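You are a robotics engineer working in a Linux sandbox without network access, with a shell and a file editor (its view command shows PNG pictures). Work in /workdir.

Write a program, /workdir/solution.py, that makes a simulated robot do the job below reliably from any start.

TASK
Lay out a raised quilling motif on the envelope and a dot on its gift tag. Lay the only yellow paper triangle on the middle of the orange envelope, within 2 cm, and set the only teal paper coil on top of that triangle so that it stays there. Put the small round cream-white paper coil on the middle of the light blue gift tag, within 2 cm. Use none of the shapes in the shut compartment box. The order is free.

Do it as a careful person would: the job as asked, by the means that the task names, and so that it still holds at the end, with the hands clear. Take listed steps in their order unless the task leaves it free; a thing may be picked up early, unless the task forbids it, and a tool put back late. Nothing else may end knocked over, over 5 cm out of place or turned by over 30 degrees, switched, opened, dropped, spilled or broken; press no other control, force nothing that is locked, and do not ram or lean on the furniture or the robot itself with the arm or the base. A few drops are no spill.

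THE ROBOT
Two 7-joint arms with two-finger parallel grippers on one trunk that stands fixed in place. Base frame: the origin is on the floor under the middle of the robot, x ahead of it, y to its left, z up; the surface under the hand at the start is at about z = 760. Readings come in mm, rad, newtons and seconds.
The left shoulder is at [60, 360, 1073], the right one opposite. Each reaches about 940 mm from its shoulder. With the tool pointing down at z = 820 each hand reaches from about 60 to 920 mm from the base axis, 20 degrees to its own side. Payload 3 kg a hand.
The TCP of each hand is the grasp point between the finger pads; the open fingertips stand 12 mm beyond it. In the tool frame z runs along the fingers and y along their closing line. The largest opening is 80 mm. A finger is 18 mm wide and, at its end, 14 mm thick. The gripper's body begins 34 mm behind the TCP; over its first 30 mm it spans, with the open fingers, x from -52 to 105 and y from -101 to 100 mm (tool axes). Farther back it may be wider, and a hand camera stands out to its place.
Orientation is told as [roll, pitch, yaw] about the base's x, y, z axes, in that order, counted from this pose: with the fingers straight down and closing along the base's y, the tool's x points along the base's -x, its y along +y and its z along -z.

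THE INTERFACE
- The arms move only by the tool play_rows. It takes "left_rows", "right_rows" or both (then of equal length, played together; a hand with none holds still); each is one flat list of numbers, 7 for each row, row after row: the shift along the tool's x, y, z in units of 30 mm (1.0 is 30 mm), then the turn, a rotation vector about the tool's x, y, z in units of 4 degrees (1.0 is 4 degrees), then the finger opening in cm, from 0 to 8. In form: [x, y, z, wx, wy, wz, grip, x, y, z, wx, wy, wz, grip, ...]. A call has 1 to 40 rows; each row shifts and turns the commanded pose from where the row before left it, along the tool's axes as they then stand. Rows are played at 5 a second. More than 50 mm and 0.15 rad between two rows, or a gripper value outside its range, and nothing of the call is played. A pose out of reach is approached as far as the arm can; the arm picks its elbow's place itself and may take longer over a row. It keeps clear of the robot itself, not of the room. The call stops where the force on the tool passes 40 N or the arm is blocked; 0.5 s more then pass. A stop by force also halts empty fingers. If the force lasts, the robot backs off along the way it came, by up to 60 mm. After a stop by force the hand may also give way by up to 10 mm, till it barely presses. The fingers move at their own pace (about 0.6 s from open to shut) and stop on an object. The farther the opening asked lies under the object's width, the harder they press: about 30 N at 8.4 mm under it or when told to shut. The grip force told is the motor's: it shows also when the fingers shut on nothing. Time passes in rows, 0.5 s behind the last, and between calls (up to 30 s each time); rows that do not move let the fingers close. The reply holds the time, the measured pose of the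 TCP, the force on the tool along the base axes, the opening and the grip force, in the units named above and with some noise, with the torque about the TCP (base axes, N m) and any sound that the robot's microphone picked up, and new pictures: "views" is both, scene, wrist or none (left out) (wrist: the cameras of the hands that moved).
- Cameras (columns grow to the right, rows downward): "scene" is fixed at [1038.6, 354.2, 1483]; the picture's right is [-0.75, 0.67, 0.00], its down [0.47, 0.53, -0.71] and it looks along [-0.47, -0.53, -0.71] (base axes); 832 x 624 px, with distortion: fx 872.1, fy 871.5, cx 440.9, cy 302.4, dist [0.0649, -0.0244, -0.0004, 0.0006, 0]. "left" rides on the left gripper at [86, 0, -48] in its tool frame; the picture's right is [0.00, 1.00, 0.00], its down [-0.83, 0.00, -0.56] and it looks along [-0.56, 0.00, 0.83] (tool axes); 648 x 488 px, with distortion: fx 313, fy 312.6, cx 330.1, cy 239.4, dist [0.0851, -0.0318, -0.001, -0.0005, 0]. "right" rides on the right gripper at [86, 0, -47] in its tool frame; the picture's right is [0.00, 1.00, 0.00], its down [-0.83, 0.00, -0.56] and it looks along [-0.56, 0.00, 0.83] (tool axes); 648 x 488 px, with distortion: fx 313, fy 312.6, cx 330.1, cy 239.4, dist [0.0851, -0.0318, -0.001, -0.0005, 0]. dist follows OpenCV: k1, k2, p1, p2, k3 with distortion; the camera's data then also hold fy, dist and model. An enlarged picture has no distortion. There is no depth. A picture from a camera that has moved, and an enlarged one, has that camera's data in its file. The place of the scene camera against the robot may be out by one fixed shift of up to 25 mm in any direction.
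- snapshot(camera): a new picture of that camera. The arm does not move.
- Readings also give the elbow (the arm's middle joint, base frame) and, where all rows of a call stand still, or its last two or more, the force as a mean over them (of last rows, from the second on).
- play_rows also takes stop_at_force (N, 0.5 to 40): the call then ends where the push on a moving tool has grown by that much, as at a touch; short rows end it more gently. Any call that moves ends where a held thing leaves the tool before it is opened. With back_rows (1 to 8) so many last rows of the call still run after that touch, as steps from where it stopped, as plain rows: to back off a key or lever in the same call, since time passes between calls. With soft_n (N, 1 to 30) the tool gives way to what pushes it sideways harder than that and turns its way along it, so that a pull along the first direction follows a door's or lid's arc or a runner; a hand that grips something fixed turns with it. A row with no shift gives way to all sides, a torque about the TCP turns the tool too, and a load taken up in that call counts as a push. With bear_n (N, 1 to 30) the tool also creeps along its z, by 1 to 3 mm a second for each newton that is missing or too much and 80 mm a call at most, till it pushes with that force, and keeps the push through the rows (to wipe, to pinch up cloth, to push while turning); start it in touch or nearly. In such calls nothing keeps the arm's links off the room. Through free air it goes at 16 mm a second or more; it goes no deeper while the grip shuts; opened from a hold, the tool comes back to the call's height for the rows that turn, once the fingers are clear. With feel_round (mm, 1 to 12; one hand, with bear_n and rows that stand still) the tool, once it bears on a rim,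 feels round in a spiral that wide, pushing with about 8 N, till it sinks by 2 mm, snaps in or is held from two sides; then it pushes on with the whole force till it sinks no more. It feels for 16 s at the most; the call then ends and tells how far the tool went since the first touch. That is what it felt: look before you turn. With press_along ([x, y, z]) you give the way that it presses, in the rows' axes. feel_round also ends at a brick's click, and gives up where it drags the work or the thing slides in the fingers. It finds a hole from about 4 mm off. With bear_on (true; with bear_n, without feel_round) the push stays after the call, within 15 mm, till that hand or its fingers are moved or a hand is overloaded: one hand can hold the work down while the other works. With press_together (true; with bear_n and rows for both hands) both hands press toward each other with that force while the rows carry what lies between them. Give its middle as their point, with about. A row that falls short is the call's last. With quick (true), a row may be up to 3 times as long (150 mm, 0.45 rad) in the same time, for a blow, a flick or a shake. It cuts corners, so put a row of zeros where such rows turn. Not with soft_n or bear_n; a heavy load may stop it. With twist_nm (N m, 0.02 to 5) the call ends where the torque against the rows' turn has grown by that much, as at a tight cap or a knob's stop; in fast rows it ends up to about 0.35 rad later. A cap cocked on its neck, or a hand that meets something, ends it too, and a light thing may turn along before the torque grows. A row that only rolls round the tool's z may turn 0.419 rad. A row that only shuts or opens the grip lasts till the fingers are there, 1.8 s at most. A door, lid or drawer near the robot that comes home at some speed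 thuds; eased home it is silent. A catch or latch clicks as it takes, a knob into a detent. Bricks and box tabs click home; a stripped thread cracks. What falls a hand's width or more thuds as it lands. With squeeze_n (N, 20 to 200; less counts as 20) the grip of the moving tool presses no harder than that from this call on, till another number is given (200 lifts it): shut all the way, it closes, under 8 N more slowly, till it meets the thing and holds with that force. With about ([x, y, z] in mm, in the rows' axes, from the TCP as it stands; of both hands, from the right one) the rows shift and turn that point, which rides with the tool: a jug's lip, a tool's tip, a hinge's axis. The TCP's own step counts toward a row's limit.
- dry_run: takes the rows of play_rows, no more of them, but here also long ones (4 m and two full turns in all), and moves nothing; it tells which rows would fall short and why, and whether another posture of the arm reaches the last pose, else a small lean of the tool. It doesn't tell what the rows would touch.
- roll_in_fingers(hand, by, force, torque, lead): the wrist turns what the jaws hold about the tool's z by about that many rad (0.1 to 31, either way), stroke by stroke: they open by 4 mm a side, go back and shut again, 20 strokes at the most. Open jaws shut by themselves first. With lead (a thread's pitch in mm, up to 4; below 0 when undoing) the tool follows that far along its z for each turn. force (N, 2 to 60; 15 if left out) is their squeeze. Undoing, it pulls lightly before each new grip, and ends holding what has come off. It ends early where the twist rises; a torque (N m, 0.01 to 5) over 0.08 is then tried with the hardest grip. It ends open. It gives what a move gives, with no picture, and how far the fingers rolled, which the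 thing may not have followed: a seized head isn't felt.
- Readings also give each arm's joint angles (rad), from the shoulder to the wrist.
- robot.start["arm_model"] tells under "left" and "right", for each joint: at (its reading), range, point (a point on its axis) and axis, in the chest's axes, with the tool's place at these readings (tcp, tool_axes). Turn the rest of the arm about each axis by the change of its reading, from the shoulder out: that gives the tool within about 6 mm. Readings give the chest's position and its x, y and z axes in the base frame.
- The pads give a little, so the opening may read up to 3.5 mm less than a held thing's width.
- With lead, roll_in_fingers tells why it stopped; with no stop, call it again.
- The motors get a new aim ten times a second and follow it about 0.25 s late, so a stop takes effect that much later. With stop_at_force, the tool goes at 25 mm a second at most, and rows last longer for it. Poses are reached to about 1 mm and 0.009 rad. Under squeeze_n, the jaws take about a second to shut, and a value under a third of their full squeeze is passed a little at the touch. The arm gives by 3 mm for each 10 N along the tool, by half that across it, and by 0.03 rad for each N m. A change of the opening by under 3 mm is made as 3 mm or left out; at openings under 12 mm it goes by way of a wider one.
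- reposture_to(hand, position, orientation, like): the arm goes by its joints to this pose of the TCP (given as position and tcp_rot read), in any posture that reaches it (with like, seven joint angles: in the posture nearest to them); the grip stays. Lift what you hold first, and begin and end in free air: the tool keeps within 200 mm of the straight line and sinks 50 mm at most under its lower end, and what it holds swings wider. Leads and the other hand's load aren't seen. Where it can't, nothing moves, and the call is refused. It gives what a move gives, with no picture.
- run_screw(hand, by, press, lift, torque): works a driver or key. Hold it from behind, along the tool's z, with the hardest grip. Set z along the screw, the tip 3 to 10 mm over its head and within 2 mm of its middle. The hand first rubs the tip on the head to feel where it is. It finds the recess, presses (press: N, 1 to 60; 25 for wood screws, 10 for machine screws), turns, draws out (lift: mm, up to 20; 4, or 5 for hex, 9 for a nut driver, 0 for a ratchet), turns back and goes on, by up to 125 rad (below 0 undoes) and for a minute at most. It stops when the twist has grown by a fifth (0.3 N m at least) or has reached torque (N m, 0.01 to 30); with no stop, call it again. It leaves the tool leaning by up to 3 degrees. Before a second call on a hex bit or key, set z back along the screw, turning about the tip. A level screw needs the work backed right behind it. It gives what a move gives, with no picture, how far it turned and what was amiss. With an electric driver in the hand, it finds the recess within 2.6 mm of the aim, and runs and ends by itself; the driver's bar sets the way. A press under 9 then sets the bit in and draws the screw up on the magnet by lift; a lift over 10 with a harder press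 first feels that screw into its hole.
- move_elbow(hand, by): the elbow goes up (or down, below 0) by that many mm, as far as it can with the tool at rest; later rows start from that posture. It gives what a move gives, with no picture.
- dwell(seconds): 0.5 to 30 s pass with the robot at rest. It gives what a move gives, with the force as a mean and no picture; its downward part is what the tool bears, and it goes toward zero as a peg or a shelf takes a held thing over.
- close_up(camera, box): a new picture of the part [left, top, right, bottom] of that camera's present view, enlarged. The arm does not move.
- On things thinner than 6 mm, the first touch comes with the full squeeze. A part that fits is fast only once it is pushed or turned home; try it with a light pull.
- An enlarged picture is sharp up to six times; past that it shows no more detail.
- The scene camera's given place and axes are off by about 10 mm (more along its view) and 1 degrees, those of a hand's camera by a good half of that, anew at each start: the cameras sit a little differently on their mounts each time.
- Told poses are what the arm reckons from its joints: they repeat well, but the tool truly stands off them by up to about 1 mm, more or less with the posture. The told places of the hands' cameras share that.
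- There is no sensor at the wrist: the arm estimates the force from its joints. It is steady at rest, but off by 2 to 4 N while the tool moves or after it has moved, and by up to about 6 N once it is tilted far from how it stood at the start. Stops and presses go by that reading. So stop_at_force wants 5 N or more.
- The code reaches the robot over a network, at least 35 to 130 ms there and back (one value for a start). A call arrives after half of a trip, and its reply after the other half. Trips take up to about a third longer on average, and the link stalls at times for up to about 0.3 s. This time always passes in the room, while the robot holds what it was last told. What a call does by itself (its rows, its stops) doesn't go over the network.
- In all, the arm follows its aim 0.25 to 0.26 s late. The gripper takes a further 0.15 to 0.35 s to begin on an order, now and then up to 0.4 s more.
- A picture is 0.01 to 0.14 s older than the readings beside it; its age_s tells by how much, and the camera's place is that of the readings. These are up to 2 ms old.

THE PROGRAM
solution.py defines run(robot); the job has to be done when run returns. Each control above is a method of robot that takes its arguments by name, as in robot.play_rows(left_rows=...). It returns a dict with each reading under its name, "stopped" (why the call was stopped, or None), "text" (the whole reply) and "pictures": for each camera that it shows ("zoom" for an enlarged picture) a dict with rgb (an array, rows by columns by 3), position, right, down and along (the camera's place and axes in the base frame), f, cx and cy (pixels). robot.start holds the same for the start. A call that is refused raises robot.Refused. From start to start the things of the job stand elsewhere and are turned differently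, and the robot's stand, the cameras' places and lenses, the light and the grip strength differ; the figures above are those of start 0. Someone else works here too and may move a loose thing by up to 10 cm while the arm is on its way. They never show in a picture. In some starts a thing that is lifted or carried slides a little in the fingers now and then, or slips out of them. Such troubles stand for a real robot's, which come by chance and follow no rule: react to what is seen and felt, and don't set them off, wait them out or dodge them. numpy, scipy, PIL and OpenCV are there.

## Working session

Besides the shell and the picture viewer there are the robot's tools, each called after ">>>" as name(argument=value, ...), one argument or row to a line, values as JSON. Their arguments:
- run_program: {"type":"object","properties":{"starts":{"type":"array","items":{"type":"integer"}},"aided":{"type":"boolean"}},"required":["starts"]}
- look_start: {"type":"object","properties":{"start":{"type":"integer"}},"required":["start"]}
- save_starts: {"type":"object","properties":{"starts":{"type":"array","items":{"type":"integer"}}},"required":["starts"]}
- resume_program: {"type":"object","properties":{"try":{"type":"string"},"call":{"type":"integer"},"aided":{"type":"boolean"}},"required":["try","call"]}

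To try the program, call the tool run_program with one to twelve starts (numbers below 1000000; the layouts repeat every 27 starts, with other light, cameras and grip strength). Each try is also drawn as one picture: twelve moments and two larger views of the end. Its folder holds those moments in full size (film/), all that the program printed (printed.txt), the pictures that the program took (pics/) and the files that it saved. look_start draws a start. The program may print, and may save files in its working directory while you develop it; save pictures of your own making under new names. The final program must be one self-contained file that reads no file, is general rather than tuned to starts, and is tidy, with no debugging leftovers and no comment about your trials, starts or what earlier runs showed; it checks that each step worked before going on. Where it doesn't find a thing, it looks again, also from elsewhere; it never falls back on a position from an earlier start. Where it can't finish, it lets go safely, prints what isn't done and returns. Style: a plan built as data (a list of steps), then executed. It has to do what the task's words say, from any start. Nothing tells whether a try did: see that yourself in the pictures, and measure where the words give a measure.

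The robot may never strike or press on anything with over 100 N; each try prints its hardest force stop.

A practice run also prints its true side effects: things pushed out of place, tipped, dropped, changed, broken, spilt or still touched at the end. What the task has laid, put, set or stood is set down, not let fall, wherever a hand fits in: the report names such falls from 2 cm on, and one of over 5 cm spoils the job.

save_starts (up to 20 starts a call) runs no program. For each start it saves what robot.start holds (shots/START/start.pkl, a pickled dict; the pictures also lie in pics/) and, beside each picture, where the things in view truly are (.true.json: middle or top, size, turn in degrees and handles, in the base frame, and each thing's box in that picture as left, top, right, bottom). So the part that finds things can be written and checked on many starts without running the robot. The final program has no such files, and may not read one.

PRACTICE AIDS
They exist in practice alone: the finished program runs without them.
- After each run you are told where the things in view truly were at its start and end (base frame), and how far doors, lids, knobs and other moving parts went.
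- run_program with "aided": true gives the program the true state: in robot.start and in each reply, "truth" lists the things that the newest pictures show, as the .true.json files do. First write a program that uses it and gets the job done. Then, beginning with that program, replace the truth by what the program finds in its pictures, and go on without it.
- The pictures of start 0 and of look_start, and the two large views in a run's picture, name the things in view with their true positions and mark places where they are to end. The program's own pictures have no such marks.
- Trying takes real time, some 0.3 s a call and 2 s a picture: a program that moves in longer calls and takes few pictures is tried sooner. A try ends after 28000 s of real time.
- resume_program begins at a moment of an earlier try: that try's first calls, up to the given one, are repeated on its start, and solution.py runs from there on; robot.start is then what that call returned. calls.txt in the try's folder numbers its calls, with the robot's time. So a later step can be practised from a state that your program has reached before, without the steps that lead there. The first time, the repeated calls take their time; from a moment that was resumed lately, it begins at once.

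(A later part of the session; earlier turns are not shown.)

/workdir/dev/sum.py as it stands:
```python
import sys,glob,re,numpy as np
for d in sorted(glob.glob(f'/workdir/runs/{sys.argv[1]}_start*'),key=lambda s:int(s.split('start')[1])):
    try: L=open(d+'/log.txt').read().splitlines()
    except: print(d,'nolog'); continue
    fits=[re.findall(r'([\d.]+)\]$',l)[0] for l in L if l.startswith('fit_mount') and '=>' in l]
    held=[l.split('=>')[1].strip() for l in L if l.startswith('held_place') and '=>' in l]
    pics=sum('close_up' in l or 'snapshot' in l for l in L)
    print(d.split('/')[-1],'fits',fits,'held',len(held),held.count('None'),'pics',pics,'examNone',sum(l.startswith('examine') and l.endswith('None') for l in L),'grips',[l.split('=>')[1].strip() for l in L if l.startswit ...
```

>>> run_program(
  starts=[152,153,154,155,156,157,158,159],
  aided=true,
)

```text
start 152: the program ran to its end; ended at 278 s after 161 calls; force stops 0; side effects: none; picture: runs/030_start152/film.png
truly, at the start (base frame, mm): quilled triangle middle [427.0, 109.0, 762.0], turned -28.0 degrees; gift envelope middle [700.0, 50.0, 760.0], turned -91.0 degrees; quilled coil middle [565.0, 74.0, 762.0], turned -15.0 degrees; quilled coil middle [494.0, -72.0, 762.0], turned 142.0 degrees; gift tag middle [649.0, -168.0, 760.0], turned -130.0 degrees; craft glue tip cap middle [670.0, -250.0, 767.0], turned -90.0 degrees; quilled triangle middle [671.0, 193.0, 762.0], turned -90.0 degrees; tweezer leg middle [664.0, 444.0, 765.0], turned to -0.0 degrees (shut 0.0, open 6.0); craft glue bottle middle [628.0, -15.0, 772.0], turned -20.0 degrees; craft tweezers middle [670.0, 444.0, 765.0], turned -78.0 degrees; orange envelope end middle [701.0, 124.0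, 760.0], turned to 0.1 degrees (shut 0.0, open 70.0); gift tag middle [740.0, -350.0, 760.0], turned -82.0 degrees; quilled triangle middle [774.0, 417.0, 766.0], turned -90.0 degrees; orange envelope flap middle [699.0, -34.0, 760.0], turned to -0.0 degrees (shut 0.0, open 178.0); craft glue nozzle middle [643.0, 28.0, 772.0], turned -20.0 degrees; orange envelope end middle [699.0, -24.0, 761.0], turned to -0.6 degrees (shut 0.0, open 70.0)
truly, at the end (base frame, mm): quilled triangle middle [701.0, 48.0, 764.0], turned -26.0 degrees; gift envelope middle [700.0, 50.0, 760.0], turned -91.0 degrees; quilled coil middle [700.0, 49.0, 769.0], turned -15.0 degrees; quilled coil middle [649.0, -168.0, 763.0], turned 136.0 degrees; gift tag middle [649.0, -168.0, 760.0], turned -130.0 degrees; tweezer leg middle [664.0, 444.0, 765.0], turned to -0.0 degrees (shut 0.0, open 6.0); green envelope end middle [646.0, -529.0, 760.0], turned to 0.1 degrees (shut 0.0, open 70.0); craft tweezers middle [670.0, 444.0, 765.0], turned -78.0 degrees; gift envelope middle [720.0, -525.0, 760.0], turned 3.0 degrees; craft glue tip cap middle [670.0, -250.0, 767.0], turned -90.0 degrees; gift tag middle [740.0, -350.0, 760.0], turned -82.0 degrees; quilled triangle middle [775.0, 444.0, 766.0], turned -90.0 degrees; quilled triangle middle [775.0, 481.0, 766.0], turned -90.0 degrees; quilled triangle middle [774.0, 417.0, 766.0], turned -90.0 degrees; quilled triangle middle [778.0, 508.0, 766.0], turned -90.0 degrees; quilled triangle middle [671.0, 193.0, 762.0], turned -90.0 degrees
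truly, parts that move: tweezer leg turns from 0 (shut) to 6 (open) degrees: -0 at the start, -0 to -0 on the way, -0 at the end; orange envelope end turns from 0 (shut) to 70 (open) degrees: 0.1 at the start, 0 to 0.1 on the way, 0.1 at the end; orange envelope flap turns from 0 (shut) to 178 (open) degrees: -0 at the start, -0 to -0 on the way, -0 at the end; orange envelope end turns from 0 (shut) to 70 (open) degrees: -0.6 at the start, -1.1 to -0.6 on the way, -0.6 at the end; green envelope end turns from 0 (shut) to 70 (open) degrees: 0.1 at the start, 0.1 to 0.1 on the way, 0.1 at the end; orange envelope end turns from 0 (shut) to 70 (open) degrees: 0.1 at the start, -0.6 to 0.1 on the way, -0.6 at the end; green envelope end turns from 0 (shut) to 70 (open) degrees: 0.1 at the start, 0.1 to 0.1 on the way, 0.1 at the end; green envelope end turns from 0 (shut) to 70 (open) degrees: -0.6 at the start, -0.6 to -0.6 on the way, -0.6 at the end
Setback: the cream coil slipped out of the fingers.
Done: the motif is on the envelope and the dot is on the tag.
calls 161

start 153: the program ran to its end; ended at 282 s after 165 calls; force stops 0; side effects: none; picture: runs/030_start153/film.png
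truly, at the start (base frame, mm): quilled triangle middle [530.0, 158.0, 762.0], turned -90.0 degrees; gift envelope middle [650.0, 0.0, 760.0], turned -91.0 degrees; quilled coil middle [568.0, 175.0, 762.0], turned -81.0 degrees; quilled coil middle [452.0, -117.0, 762.0], turned 132.0 degrees; gift tag middle [637.0, -177.0, 760.0], turned -59.0 degrees; quilled triangle middle [621.0, 143.0, 762.0], turned -90.0 degrees; tweezer leg middle [614.0, 394.0, 765.0], turned to -0.0 degrees (shut 0.0, open 6.0); orange envelope end middle [651.0, 74.0, 760.0], turned to 0.1 degrees (shut 0.0, open 70.0); craft tweezers middle [620.0, 394.0, 765.0], turned -78.0 degrees; quilled triangle middle [723.0, 367.0, 766.0], turned -90.0 degrees; quilled triangle middle [725.0, 394.0, 766.0], turned -90.0 degrees; craft glue tip cap middle [620.0, -300.0, 767.0], turned -90.0 degrees; quilled triangle middle [748.0, 365.0, 766.0], turned -90.0 degrees; quilled triangle middle [723.0, 46.0, 762.0], turned -90.0 degrees; craft glue nozzle middle [593.0, -22.0, 772.0], turned -20.0 degrees; quilled triangle middle [725.0, 431.0, 766.0], turned -90.0 degrees
truly, at the end (base frame, mm): quilled triangle middle [652.0, -1.0, 764.0], turned -25.0 degrees; gift envelope middle [650.0, 0.0, 760.0], turned -91.0 degrees; quilled coil middle [650.0, 0.0, 769.0], turned -80.0 degrees; quilled coil middle [637.0, -178.0, 763.0], turned 135.0 degrees; gift tag middle [637.0, -177.0, 760.0], turned -59.0 degrees; green envelope end middle [596.0, -579.0, 760.0], turned to 0.1 degrees (shut 0.0, open 70.0); craft glue tip cap middle [620.0, -300.0, 767.0], turned -90.0 degrees; gift tag middle [690.0, -400.0, 760.0], turned -82.0 degrees; gift envelope middle [670.0, -575.0, 760.0], turned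 3.0 degrees; green envelope end middle [744.0, -571.0, 761.0], turned to -0.6 degrees (shut 0.0, open 70.0); compartment box middle [772.0, 445.0, 772.0], turned -90.0 degrees; quilled triangle middle [621.0, 143.0, 762.0], turned -90.0 degrees
truly, parts that move: tweezer leg turns from 0 (shut) to 6 (open) degrees: -0 at the start, -0 to -0 on the way, -0 at the end; orange envelope end turns from 0 (shut) to 70 (open) degrees: 0.1 at the start, -0.6 to 0.1 on the way, -0.6 at the end; green envelope end turns from 0 (shut) to 70 (open) degrees: 0.1 at the start, 0.1 to 0.1 on the way, 0.1 at the end; green envelope end turns from 0 (shut) to 70 (open) degrees: 0.1 at the start, 0.1 to 0.1 on the way, 0.1 at the end; green envelope end turns from 0 (shut) to 70 (open) degrees: -0.6 at the start, -0.6 to -0.6 on the way, -0.6 at the end; orange envelope flap turns from 0 (shut) to 178 (open) degrees: -0 at the start, -0 to -0 on the way, -0 at the end; orange envelope end turns from 0 (shut) to 70 (open) degrees: -0.6 at the start, -1.1 to -0.6 on the way, -0.6 at the end; orange envelope end turns from 0 (shut) to 70 (open) degrees: 0.1 at the start, 0 to 0.1 on the way, 0.1 at the end
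Setback: the left hand was stopped: stopped in row 6 (left hand): the held thing left the tool; the commanded pose is now the measured one.
Done: the motif is on the envelope and the dot is on the tag.
calls 165

start 154: the program ran to its end; ended at 255 s after 145 calls; force stops 0; side effects: none; picture: runs/030_start154/film.png
truly, at the start (base frame, mm): quilled triangle middle [520.0, 106.0, 762.0], turned 33.0 degrees; gift envelope middle [650.0, -50.0, 760.0], turned -91.0 degrees; quilled coil middle [552.0, 68.0, 762.0], turned -91.0 degrees; quilled coil middle [488.0, -121.0, 762.0], turned -114.0 degrees; gift tag middle [621.0, -428.0, 760.0], turned -84.0 degrees; quilled triangle middle [621.0, 93.0, 762.0], turned -90.0 degrees; craft glue tip cap middle [620.0, -350.0, 767.0], turned -90.0 degrees; orange envelope end middle [651.0, 24.0, 760.0], turned to 0.1 degrees (shut 0.0, open 70.0); craft glue nozzle middle [593.0, -72.0, 772.0], turned -20.0 degrees; tweezer leg middle [614.0, 344.0, 765.0], turned to -0.0 degrees (shut 0.0, open 6.0); craft glue bottle middle [578.0, -115.0, 772.0], turned -20.0 degrees; craft tweezers middle [620.0, 344.0, 765.0], turned -78.0 degrees; quilled triangle middle [723.0, -5.0, 762.0], turned -90.0 degrees; quilled triangle middle [703.0, -34.0, 762.0], turned -90.0 degrees; gift tag middle [690.0, -450.0, 760.0], turned -82.0 degrees; orange envelope flap middle [649.0, -134.0, 760.0], turned to -0.0 degrees (shut 0.0, open 178.0)
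truly, at the end (base frame, mm): quilled triangle middle [648.0, -52.0, 764.0], turned -22.0 degrees; gift envelope middle [650.0, -50.0, 760.0], turned -91.0 degrees; quilled coil middle [647.0, -52.0, 769.0], turned -91.0 degrees; quilled coil middle [621.0, -429.0, 763.0], turned -114.0 degrees; gift tag middle [621.0, -428.0, 760.0], turned -84.0 degrees; craft glue tip cap middle [620.0, -350.0, 767.0], turned -90.0 degrees; green envelope end middle [596.0, -629.0, 760.0], turned to 0.1 degrees (shut 0.0, open 70.0); gift tag middle [690.0, -450.0, 760.0], turned -82.0 degrees; gift envelope middle [670.0, -625.0, 760.0], turned 3.0 degrees; compartment box lid middle [768.0, 395.0, 783.0], turned to -0.0 degrees (shut 0.0, open 115.0); compartment box middle [772.0, 395.0, 772.0], turned -90.0 degrees; green envelope end middle [744.0, -621.0, 761.0], turned to -0.6 degrees (shut 0.0, open 70.0); craft glue bottle middle [578.0, -115.0, 772.0], turned -20.0 degrees; orange envelope flap middle [649.0, -134.0, 760.0], turned to -0.0 degrees (shut 0.0, open 178.0)
truly, parts that move: orange envelope end turns from 0 (shut) to 70 (open) degrees: 0.1 at the start, -0.6 to 0.1 on the way, -0.6 at the end; tweezer leg turns from 0 (shut) to 6 (open) degrees: -0 at the start, -0 to -0 on the way, -0 at the end; orange envelope flap turns from 0 (shut) to 178 (open) degrees: -0 at the start, -0 to -0 on the way, -0 at the end; green envelope end turns from 0 (shut) to 70 (open) degrees: 0.1 at the start, 0.1 to 0.1 on the way, 0.1 at the end; green envelope end turns from 0 (shut) to 70 (open) degrees: 0.1 at the start, 0.1 to 0.1 on the way, 0.1 at the end; green envelope end turns from 0 (shut) to 70 (open) degrees: -0.6 at the start, -0.6 to -0.6 on the way, -0.6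 at the end; compartment box lid turns from 0 (shut) to 115 (open) degrees: -0 at the start, -0 to -0 on the way, -0 at the end; orange envelope end turns from 0 (shut) to 70 (open) degrees: -0.6 at the start, -1.1 to -0.6 on the way, -0.6 at the end
Done: the motif is on the envelope and the dot is on the tag.
calls 145

start 155: the program ran to its end; ended at 249 s after 140 calls; force stops 0; side effects: none; picture: runs/030_start155/film.png
truly, at the start (base frame, mm): quilled triangle middle [452.0, 71.0, 762.0], turned 105.0 degrees; gift envelope middle [700.0, 0.0, 760.0], turned -91.0 degrees; quilled coil middle [547.0, 82.0, 762.0], turned -112.0 degrees; quilled coil middle [477.0, -113.0, 762.0], turned -130.0 degrees; gift tag middle [623.0, -180.0, 760.0], turned 68.0 degrees; craft glue tip cap middle [670.0, -300.0, 767.0], turned -90.0 degrees; tweezer leg middle [664.0, 394.0, 765.0], turned to -0.0 degrees (shut 0.0, open 6.0); quilled triangle middle [671.0, 143.0, 762.0], turned -90.0 degrees; craft tweezers middle [670.0, 394.0, 765.0], turned -78.0 degrees; gift tag middle [740.0, -400.0, 760.0], turned -82.0 degrees; quilled triangle middle [773.0, 367.0, 766.0], turned -90.0 degrees; orange envelope end middle [701.0, 74.0, 760.0], turned to 0.1 degrees (shut 0.0, open 70.0); quilled triangle middle [775.0, 394.0, 766.0], turned -90.0 degrees; craft glue bottle middle [628.0, -65.0, 772.0], turned -20.0 degrees; quilled triangle middle [798.0, 365.0, 766.0], turned -90.0 degrees; orange envelope flap middle [699.0, -84.0, 760.0], turned to -0.0 degrees (shut 0.0, open 178.0)
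truly, at the end (base frame, mm): quilled triangle middle [699.0, -1.0, 764.0], turned 154.0 degrees; gift envelope middle [700.0, 0.0, 760.0], turned -91.0 degrees; quilled coil middle [701.0, -2.0, 769.0], turned -111.0 degrees; quilled coil middle [623.0, -180.0, 763.0], turned -130.0 degrees; gift tag middle [623.0, -180.0, 760.0], turned 68.0 degrees; green envelope end middle [646.0, -579.0, 760.0], turned to 0.1 degrees (shut 0.0, open 70.0); craft glue tip cap middle [670.0, -300.0, 767.0], turned -90.0 degrees; gift tag middle [740.0, -400.0, 760.0], turned -82.0 degrees; gift envelope middle [720.0, -575.0, 760.0], turned 3.0 degrees; green envelope end middle [794.0, -571.0, 761.0], turned to -0.6 degrees (shut 0.0, open 70.0); compartment box middle [822.0, 445.0, 772.0], turned -90.0 degrees; quilled triangle middle [671.0, 143.0, 762.0], turned -90.0 degrees
truly, parts that move: tweezer leg turns from 0 (shut) to 6 (open) degrees: -0 at the start, -0 to -0 on the way, -0 at the end; orange envelope end turns from 0 (shut) to 70 (open) degrees: 0.1 at the start, -0.6 to 0.1 on the way, -0.6 at the end; orange envelope flap turns from 0 (shut) to 178 (open) degrees: -0 at the start, -0 to -0 on the way, -0 at the end; green envelope end turns from 0 (shut) to 70 (open) degrees: 0.1 at the start, 0.1 to 0.1 on the way, 0.1 at the end; green envelope end turns from 0 (shut) to 70 (open) degrees: 0.1 at the start, 0.1 to 0.1 on the way, 0.1 at the end; green envelope end turns from 0 (shut) to 70 (open) degrees: -0.6 at the start, -0.6 to -0.6 on the way, -0.6 at the end; orange envelope end turns from 0 (shut) to 70 (open) degrees: -0.6 at the start, -0.6 to -0.6 on the way, -0.6 at the end; orange envelope end turns from 0 (shut) to 70 (open) degrees: 0.1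 at the start, 0 to 0.1 on the way, 0.1 at the end
Done: the motif is on the envelope and the dot is on the tag.
calls 140

start 156: the program ran to its end; ended at 265 s after 156 calls; force stops 0; side effects: none; picture: runs/030_start156/film.png
truly, at the start (base frame, mm): quilled triangle middle [560.0, 124.0, 762.0], turned 169.0 degrees; gift envelope middle [700.0, 0.0, 760.0], turned -91.0 degrees; quilled coil middle [562.0, 17.0, 762.0], turned 32.0 degrees; quilled coil middle [501.0, -117.0, 762.0], turned 13.0 degrees; gift tag middle [706.0, -170.0, 760.0], turned -88.0 degrees; quilled triangle middle [671.0, 143.0, 762.0], turned -90.0 degrees; tweezer leg middle [664.0, 394.0, 765.0], turned to -0.0 degrees (shut 0.0, open 6.0); craft tweezers middle [670.0, 394.0, 765.0], turned -78.0 degrees; quilled triangle middle [773.0, 367.0, 766.0], turned -90.0 degrees; quilled triangle middle [775.0, 394.0, 766.0], turned -90.0 degrees; orange envelope end middle [701.0, 74.0, 760.0], turned to 0.1 degrees (shut 0.0, open 70.0); quilled triangle middle [798.0, 365.0, 766.0], turned -90.0 degrees; craft glue tip cap middle [670.0, -300.0, 767.0], turned -90.0 degrees; quilled triangle middle [775.0, 431.0, 766.0], turned -90.0 degrees; quilled coil middle [838.0, 372.0, 766.0], turned -90.0 degrees; quilled triangle middle [803.0, 434.0, 766.0], turned -90.0 degrees
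truly, at the end (base frame, mm): quilled triangle middle [699.0, 0.0, 764.0], turned 158.0 degrees; gift envelope middle [700.0, 0.0, 760.0], turned -91.0 degrees; quilled coil middle [701.0, -1.0, 769.0], turned 32.0 degrees; quilled coil middle [706.0, -170.0, 763.0], turned 18.0 degrees; gift tag middle [706.0, -170.0, 760.0], turned -88.0 degrees; tweezer leg middle [664.0, 394.0, 765.0], turned to -0.0 degrees (shut 0.0, open 6.0); craft tweezers middle [670.0, 394.0, 765.0], turned -78.0 degrees; green envelope end middle [646.0, -579.0, 760.0], turned to 0.1 degrees (shut 0.0, open 70.0); craft glue tip cap middle [670.0, -300.0, 767.0], turned -90.0 degrees; felt pen middle [676.0, 613.0, 765.0], turned -16.0 degrees; gift tag middle [740.0, -400.0, 760.0], turned -82.0 degrees; gift envelope middle [720.0, -575.0, 760.0], turned 3.0 degrees; pen cap middle [728.0, 598.0, 765.0], turned -16.0 degrees; quilled triangle middle [775.0, 431.0, 766.0], turned -90.0 degrees; quilled triangle middle [777.0, 458.0, 766.0], turned -90.0 degrees; quilled triangle middle [775.0, 394.0, 766.0], turned -90.0 degrees
truly, parts that move: tweezer leg turns from 0 (shut) to 6 (open) degrees: -0 at the start, -0 to -0 on the way, -0 at the end; orange envelope end turns from 0 (shut) to 70 (open) degrees: 0.1 at the start, -0.6 to 0.1 on the way, -0.6 at the end; green envelope end turns from 0 (shut) to 70 (open) degrees: 0.1 at the start, 0.1 to 0.1 on the way, 0.1 at the end; green envelope end turns from 0 (shut) to 70 (open) degrees: -0.6 at the start, -0.6 to -0.6 on the way, -0.6 at the end; green envelope end turns from 0 (shut) to 70 (open) degrees: 0.1 at the start, 0.1 to 0.1 on the way, 0.1 at the end; orange envelope flap turns from 0 (shut) to 178 (open) degrees: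 -0 at the start, -0 to -0 on the way, -0 at the end; orange envelope end turns from 0 (shut) to 70 (open) degrees: -0.6 at the start, -0.6 to -0.6 on the way, -0.6 at the end; orange envelope end turns from 0 (shut) to 70 (open) degrees: 0.1 at the start, 0 to 0.1 on the way, 0.1 at the end
Setback: the yellow triangle slipped out of the fingers.
Done: the motif is on the envelope and the dot is on the tag.
calls 156

start 157: the program ran to its end; ended at 236 s after 137 calls; force stops 0; side effects: none; picture: runs/030_start157/film.png
truly, at the start (base frame, mm): quilled triangle middle [563.0, 112.0, 762.0], turned -130.0 degrees; gift envelope middle [750.0, 50.0, 760.0], turned -91.0 degrees; quilled coil middle [603.0, 209.0, 762.0], turned 122.0 degrees; quilled coil middle [456.0, -141.0, 762.0], turned -10.0 degrees; gift tag middle [673.0, -161.0, 760.0], turned 173.0 degrees; craft glue tip cap middle [720.0, -250.0, 767.0], turned -90.0 degrees; quilled triangle middle [721.0, 193.0, 762.0], turned -90.0 degrees; gift tag middle [790.0, -350.0, 760.0], turned -82.0 degrees; craft glue nozzle middle [693.0, 28.0, 772.0], turned -20.0 degrees; orange envelope end middle [751.0, 124.0, 760.0], turned to 0.1 degrees (shut 0.0, open 70.0); craft glue bottle middle [678.0, -15.0, 772.0], turned -20.0 degrees; green envelope end middle [696.0, -529.0, 760.0], turned to 0.1 degrees (shut 0.0, open 70.0); orange envelope flap middle [749.0, -34.0, 760.0], turned to -0.0 degrees (shut 0.0, open 178.0); gift envelope middle [770.0, -525.0, 760.0], turned 3.0 degrees; tweezer leg middle [714.0, 444.0, 765.0], turned to -0.0 degrees (shut 0.0, open 6.0); orange envelope end middle [749.0, -24.0, 761.0], turned to -0.6 degrees (shut 0.0, open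 70.0)
truly, at the end (base frame, mm): quilled triangle middle [749.0, 50.0, 764.0], turned 156.0 degrees; gift envelope middle [750.0, 50.0, 760.0], turned -91.0 degrees; quilled coil middle [749.0, 48.0, 769.0], turned 121.0 degrees; quilled coil middle [674.0, -163.0, 763.0], turned -5.0 degrees; gift tag middle [673.0, -161.0, 760.0], turned 173.0 degrees; green envelope end middle [696.0, -529.0, 760.0], turned to 0.1 degrees (shut 0.0, open 70.0); gift envelope middle [770.0, -525.0, 760.0], turned 3.0 degrees; craft glue tip cap middle [720.0, -250.0, 767.0], turned -90.0 degrees; gift tag middle [790.0, -350.0, 760.0], turned -82.0 degrees; quilled triangle middle [721.0, 193.0, 762.0], turned -90.0 degrees
truly, parts that move: orange envelope end turns from 0 (shut) to 70 (open) degrees: 0.1 at the start, 0 to 0.1 on the way, 0.1 at the end; green envelope end turns from 0 (shut) to 70 (open) degrees: 0.1 at the start, 0.1 to 0.1 on the way, 0.1 at the end; orange envelope flap turns from 0 (shut) to 178 (open) degrees: -0 at the start, -0 to -0 on the way, -0 at the end; tweezer leg turns from 0 (shut) to 6 (open) degrees: -0 at the start, -0 to -0 on the way, -0 at the end; orange envelope end turns from 0 (shut) to 70 (open) degrees: -0.6 at the start, -1.1 to -0.6 on the way, -0.6 at the end; orange envelope end turns from 0 (shut) to 70 (open) degrees: -0.6 at the start, -0.6 to -0.6 on the way, -0.6 at the end
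Done: the motif is on the envelope and the dot is on the tag.
calls 137

start 158: the program ran to its end; ended at 231 s after 135 calls; force stops 0; side effects: none; picture: runs/030_start158/film.png
truly, at the start (base frame, mm): quilled triangle middle [530.0, 208.0, 762.0], turned -90.0 degrees; gift envelope middle [650.0, 50.0, 760.0], turned -91.0 degrees; quilled coil middle [556.0, 252.0, 762.0], turned -115.0 degrees; quilled coil middle [390.0, -112.0, 762.0], turned 73.0 degrees; gift tag middle [581.0, -163.0, 760.0], turned 42.0 degrees; quilled triangle middle [621.0, 193.0, 762.0], turned -90.0 degrees; craft glue tip cap middle [620.0, -250.0, 767.0], turned -90.0 degrees; orange envelope end middle [651.0, 124.0, 760.0], turned to 0.1 degrees (shut 0.0, open 70.0); tweezer leg middle [614.0, 444.0, 765.0], turned to -0.0 degrees (shut 0.0, open 6.0); craft tweezers middle [620.0, 444.0, 765.0], turned -78.0 degrees; craft glue nozzle middle [593.0, 28.0, 772.0], turned -20.0 degrees; quilled triangle middle [724.0, 95.0, 762.0], turned -90.0 degrees; craft glue bottle middle [578.0, -15.0, 772.0], turned -20.0 degrees; quilled triangle middle [724.0, 417.0, 766.0], turned -90.0 degrees; quilled triangle middle [703.0, 66.0, 762.0], turned -90.0 degrees; gift tag middle [690.0, -350.0, 760.0], turned -82.0 degrees
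truly, at the end (base frame, mm): quilled triangle middle [650.0, 48.0, 764.0], turned -24.0 degrees; gift envelope middle [650.0, 50.0, 760.0], turned -91.0 degrees; quilled coil middle [648.0, 48.0, 769.0], turned -115.0 degrees; quilled coil middle [580.0, -163.0, 763.0], turned 72.0 degrees; gift tag middle [581.0, -163.0, 760.0], turned 42.0 degrees; green envelope end middle [596.0, -529.0, 760.0], turned to 0.1 degrees (shut 0.0, open 70.0); gift envelope middle [670.0, -525.0, 760.0], turned 3.0 degrees; craft glue tip cap middle [620.0, -250.0, 767.0], turned -90.0 degrees; gift tag middle [690.0, -350.0, 760.0], turned -82.0 degrees; green envelope end middle [744.0, -521.0, 761.0], turned to -0.6 degrees (shut 0.0, open 70.0); quilled triangle middle [621.0, 193.0, 762.0], turned -90.0 degrees; compartment box middle [772.0, 495.0, 772.0], turned -90.0 degrees
truly, parts that move: orange envelope end turns from 0 (shut) to 70 (open) degrees: 0.1 at the start, -0.6 to 0.1 on the way, -0.6 at the end; tweezer leg turns from 0 (shut) to 6 (open) degrees: -0 at the start, -0 to -0 on the way, -0 at the end; green envelope end turns from 0 (shut) to 70 (open) degrees: 0.1 at the start, 0.1 to 0.1 on the way, 0.1 at the end; green envelope end turns from 0 (shut) to 70 (open) degrees: 0.1 at the start, 0.1 to 0.1 on the way, 0.1 at the end; green envelope end turns from 0 (shut) to 70 (open) degrees: -0.6 at the start, -0.6 to -0.6 on the way, -0.6 at the end; orange envelope end turns from 0 (shut) to 70 (open) degrees: 0.1 at the start, 0 to 0.1 on the way, 0.1 at the end; orange envelope end turns from 0 (shut) to 70 (open) degrees: -0.6 at the start, -1.1 to -0.6 on the way, -0.6 at the end; orange envelope flap turns from 0 (shut) to 178 (open) degrees: -0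 at the start, -0 to -0 on the way, -0 at the end
Done: the motif is on the envelope and the dot is on the tag.
calls 135

start 159: the program ran to its end; ended at 289 s after 163 calls; force stops 0; side effects: none; picture: runs/030_start159/film.png
truly, at the start (base frame, mm): quilled triangle middle [516.0, 90.0, 762.0], turned -83.0 degrees; gift envelope middle [750.0, 0.0, 760.0], turned -91.0 degrees; quilled coil middle [620.0, 33.0, 762.0], turned -40.0 degrees; quilled coil middle [600.0, -69.0, 762.0], turned 21.0 degrees; gift tag middle [755.0, -196.0, 760.0], turned -46.0 degrees; tweezer leg middle [714.0, 394.0, 765.0], turned to -0.0 degrees (shut 0.0, open 6.0); craft glue tip cap middle [720.0, -300.0, 767.0], turned -90.0 degrees; craft tweezers middle [720.0, 394.0, 765.0], turned -78.0 degrees; quilled triangle middle [721.0, 143.0, 762.0], turned -90.0 degrees; craft glue bottle middle [678.0, -65.0, 772.0], turned -20.0 degrees; quilled triangle middle [823.0, 367.0, 766.0], turned -90.0 degrees; quilled triangle middle [848.0, 365.0, 766.0], turned -90.0 degrees; orange envelope end middle [751.0, 74.0, 760.0], turned to 0.1 degrees (shut 0.0, open 70.0); orange envelope flap middle [749.0, -84.0, 760.0], turned to -0.0 degrees (shut 0.0, open 178.0); craft glue nozzle middle [693.0, -22.0, 772.0], turned -20.0 degrees; gift tag middle [790.0, -400.0, 760.0], turned -82.0 degrees
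truly, at the end (base frame, mm): quilled triangle middle [750.0, -2.0, 764.0], turned -26.0 degrees; gift envelope middle [750.0, 0.0, 760.0], turned -91.0 degrees; quilled coil middle [749.0, 0.0, 769.0], turned -42.0 degrees; quilled coil middle [755.0, -197.0, 763.0], turned 21.0 degrees; gift tag middle [755.0, -196.0, 760.0], turned -46.0 degrees; green envelope end middle [696.0, -579.0, 760.0], turned to 0.1 degrees (shut 0.0, open 70.0); craft glue tip cap middle [720.0, -300.0, 767.0], turned -90.0 degrees; gift envelope middle [770.0, -575.0, 760.0], turned 3.0 degrees; gift tag middle [790.0, -400.0, 760.0], turned -82.0 degrees
truly, parts that move: tweezer leg turns from 0 (shut) to 6 (open) degrees: -0 at the start, -0 to -0 on the way, -0 at the end; orange envelope end turns from 0 (shut) to 70 (open) degrees: 0.1 at the start, -0.6 to 0.1 on the way, -0.6 at the end; orange envelope flap turns from 0 (shut) to 178 (open) degrees: -0 at the start, -0 to -0 on the way, -0 at the end; compartment box lid turns from 0 (shut) to 115 (open) degrees: -0 at the start, -0 to -0 on the way, -0 at the end; green envelope end turns from 0 (shut) to 70 (open) degrees: 0.1 at the start, 0.1 to 0.1 on the way, 0.1 at the end; orange envelope end turns from 0 (shut) to 70 (open) degrees: -0.6 at the start, -0.6 to -0.6 on the way, -0.6 at the end; orange envelope end turns from 0 (shut) to 70 (open) degrees: 0.1 at the start, 0 to 0.1 on the way, 0.1 at the end; orange envelope end turns from 0 (shut) to 70 (open) degrees: -1.1 at the start, -1.1 to -0.5 on the way, -0.6 at the end
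Setback: the yellow triangle slipped out of the fingers.
Done: the motif is on the envelope and the dot is on the tag.
calls 163
```

```bash
cd /workdir && cat > dev/routes.py <<'EOF'
import glob,cv2,numpy as np,sys
fs=sorted(glob.glob(f'/workdir/runs/{sys.argv[1]}_*/route*.png'))[:30]
ims=[cv2.putText(cv2.resize(cv2.imread(f),(220,220),interpolation=cv2.INTER_AREA),f.split('start')[1][:-4],(3,14),0,0.45,(255,255,255),1) for f in fs]
while len(ims)%6: ims.append(ims[0]*0)
cv2.imwrite('/tmp/a.png',np.vstack([np.hstack(ims[i:i+6]) for i in range(0,len(ims),6)]))
EOF
python3 dev/routes.py 030; python3 dev/sum.py 030; grep -h "^route" runs/030_*/log.txt | grep False | cut -c1-200
```

```text
030_start152 fits ['0.21', '0.13'] held 2 0 pics 53 examNone 1 grips ['[0.00 0]', '[0.00 0]', '[0.00 0]', '[0.00 0]']
030_start153 fits ['0.11', '0.12'] held 2 0 pics 55 examNone 0 grips ['[0.00 0]', '[-1.15 0]', '[0.00 0]', '[0.00 0]']
030_start154 fits ['0.08', '0.09'] held 2 0 pics 46 examNone 0 grips ['[0.00 0]', '[0.95 0]', '[0.00 0]']
030_start155 fits ['0.11', '0.21'] held 2 0 pics 46 examNone 0 grips ['[0.00 0]', '[-0.85 0]', '[0.00 0]']
030_start156 fits ['0.29', '0.20'] held 2 0 pics 51 examNone 0 grips ['[0.00 0]', '[0.20 0]', '[0.00 0]', '[0.00 0]']
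030_start157 fits ['0.25', '0.18'] held 2 0 pics 46 examNone 0 grips ['[0.00 0]', '[1.25 0]', '[0.00 0]']
030_start158 fits ['0.30', '0.16'] held 2 1 pics 46 examNone 0 grips ['[0.00 0]', '[-1.15 0]', '[0.00 0]']
030_start159 fits ['0.20', '0.10'] held 2 0 pics 51 examNone 0 grips ['[0.00 0]', '[-1.00 0]', '[-0.05 0]', '[0.00 0]']
route [426.2 111.3] [([574.0, 130.0], True), ([647.0, 84.0], True), ([693.0, 55.0], False), ([700.0, 51.0], True)]
route [533.3 259.3] [([538.0, 204.0], True), ([544.0, 141.0], False), ([546.0, 110.0], True), ([650.0, 1.0], True)]
route [ 488.4 -120.5] [([509.0, -294.0], True), ([575.0, -373.0], True), ([621.0, -428.0], False)]
route [517.9 106.7] [([524.0, 102.0], True), ([597.0, 49.0], False), ([603.0, 45.0], True), ([650.0, -49.0], True)]
route [450.8  68. ] [([569.0, 9.0], True), ([600.0, 6.0], True), ([700.0, -2.0], False)]
route [565.1 114. ] [([674.0, 129.0], True), ([718.0, 83.0], True), ([746.0, 55.0], False), ([751.0, 49.0], True)]
route [600.4 -70. ] [([646.0, -172.0], True), ([690.0, -182.0], True), ([755.0, -197.0], False)]
route [517.8  92.9] [([652.0, 93.0], True), ([726.0, 22.0], True), ([737.0, 11.0], False), ([749.0, 1.0], True)]
```

View /tmp/a.png

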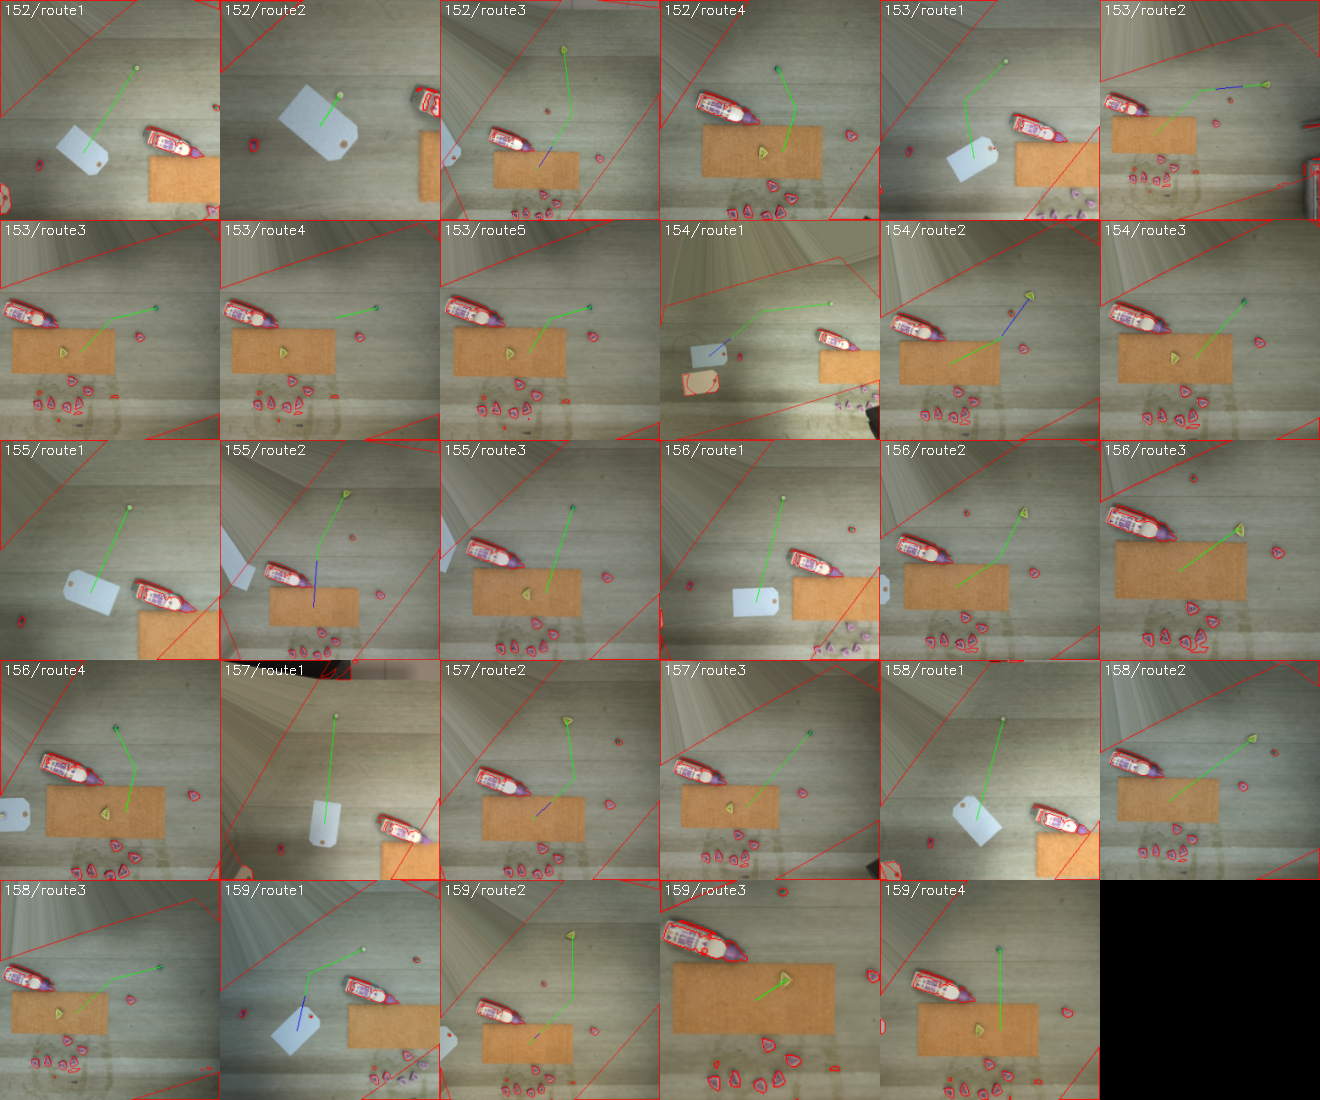

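```bash
cd /workdir && grep -B6 -A26 "left the tool" runs/030_start153/log.txt | cut -c1-210; for s in 152 156 159; do echo == $s; grep -B3 "carry_out.*RAISED" runs/030_start$s/log.txt | cut -c1-200; done
```

```text
    #114 left [569.  175.1 773.2] yaw 0.00 w 19.8 0.1 F [-1.2 -2.1  1. ]  t 197.7
    #115 left [569.  175.1 773.2] yaw 0.00 w 6.9 27.2 F [-1.2 -2.1  0.9]  t 201.5
pick [ left teal coil S([568.6 175.6],760.0)  []] => None
route [568.9 175.2] [([588.0, 92.0], True), ([651.0, 34.0], True)]
    #116 left [569.1 175.  782.5] yaw 0.00 w 6.9 27.4 F [-0.8 -0.5  1. ]  t 203.0
      * teal [568.0, 175.0, 763.0] -> [568.0, 174.0, 772.0] yaw -81.0 tilt 0
    #117 left [587.3  99.1 783.5] yaw 0.00 w 7.2 0.1 F [-0.5 -0.3  1.6] stopped in row 6 (left hand): the held thing left the tool; the commanded p t 204.6
      * teal [568.0, 174.0, 772.0] -> [572.0, 139.0, 762.0] yaw -80.0 tilt 0
route [587.3  99.1] [([578.0, 137.0], True), ([569.0, 175.0], True)]
    #118 left [578.4 137.1 782.9] yaw 0.00 w 3.9 0.1 F [-0.7 -0.8  0.6]  t 206.3
carry_out [ teal coil []] RAISED Setback('the left hand was stopped: stopped in row 6 (left hand): the held thing left the tool; the commanded pose is now the measured one')
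fault [ teal coil] => it has not been set down there
    #119 left [578.2 136.8 807.3] yaw 0.00 w 3.9 0.0 F [-0.1  0.2 -0.3]  t 207.9
    #120 left [613.3 137.3 834.3] yaw 0.00 w 3.9 0.1 F [ 0.2 -0.5  0.2]  t 209.2
    #121 close_up left
measure [view teal coil [578.4 137.1] 30 760.00] => S([572.6 139.3],760.0)
measure [view yellow triangle [572.6 139.3] 24 760.00] => None
examine [view teal coil [578.4 137.1] 30] => S([572.6 139.3],760.0)
locate [ teal coil [650.8   0.2]] => [left S([572.6 139.3],760.0)]
    #122 left [685.7   0.8 835.2] yaw 0.00 w 3.9 0.1 F [-0.5 -0.3  1.6]  t 211.7
    #123 close_up left
measure [view yellow triangle [650.8   0.2] 30 761.00] => S([650.5   0.3],761.0)
examine [view yellow triangle [650.8   0.2] 30] => S([650.5   0.3],761.0)
locate [ yellow triangle [572.6 139.3]] => [left S([650.5   0.3],761.0)]
    #124 left [ 583.4   59.2 1000.9] yaw 0.36 w 3.9 0.0 F [-1.2 -1.4  0.2]  t 214.4
    #125 snapshot left
    #126 left [593.2 138.9 835.4] yaw 0.00 w 3.9 0.0 F [-1.4 -0.7  0.7]  t 216.9
    #127 snapshot left
choose_grip [view teal coil S([572.6 139.3],760.0) []] => [0.00 0]
    #128 left [593.2 138.8 835.5] yaw 0.00 w 20.1 0.1 F [-1.3 -0.6  0.6]  t 218.9
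    #129 left [572.5 139.1 812.2] yaw 0.00 w 20.1 0.0 F [ 0.5 -0.4  0.8]  t 220.3
    #130 close_up left
measure [view teal coil [572.6 139.3] 24 760.00] => S([572.6 139.3],760.0)
    #131 left [572.6 139.6 780.5] yaw 0.00 w 20.1 0.2 F [ 0.3 -0.4  1.2]  t 222.7
    #132 left [572.3 139.5 772.3] yaw 0.00 w 20.1 0.0 F [-0.8 -1.7  1.1] stopped in row 21 (left hand): F changed by as much as  t 227.6
    #133 left [573.1 138.9 773.4] yaw 0.00 w 20.1 0.0 F [ 0.2 -1.5  0. ]  t 228.8
    #134 left [573.1 138.9 773.4] yaw 0.00 w 6.9 24.3 F [ 0.4 -1.7  0.1]  t 232.2
== 152
      * cream [493.0, -72.0, 773.0] -> [571.0, -121.0, 772.0] yaw 140.0 tilt 0
    #40 right [ 637.3 -160.7  783.8] yaw -0.01 w 3.4 0.0 F [-0.1 -1.7  0.3] stopped in row 6 (right hand): the held thing left the tool; the commanded  t 71.4
      * cream [571.0, -121.0, 772.0] -> [611.0, -146.0, 762.0] yaw 136.0 tilt 0
carry_out [ cream coil []] RAISED Setback('the cream coil slipped out of the fingers')
== 156
      * tri [561.0, 124.0, 763.0] -> [561.0, 124.0, 773.0] yaw 169.0 tilt 0
    #78 left [647.7  79.7 783.3] yaw 0.00 w 9.3 0.1 F [-1.1  0.3  0.2] stopped in row 9 (left hand): the held thing left the tool; the commanded p t 132.7
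      * tri [561.0, 124.0, 773.0] -> [637.0, 87.0, 763.0] yaw 159.0 tilt 0
carry_out [ yellow triangle []] RAISED Setback('the yellow triangle slipped out of the fingers')
== 159
      * tri [517.0, 91.0, 773.0] -> [653.0, 90.0, 773.0] yaw -24.0 tilt 1
    #82 left [725.8  22.5 783.5] yaw 0.00 w 9.1 0.0 F [ 1.1  0.9 -0.4] stopped in row 9 (left hand): the held thing left the tool; the commanded p t 149.6
      * tri [653.0, 90.0, 773.0] -> [727.0, 35.0, 764.0] yaw -29.0 tilt 0
carry_out [ yellow triangle []] RAISED Setback('the yellow triangle slipped out of the fingers')
```

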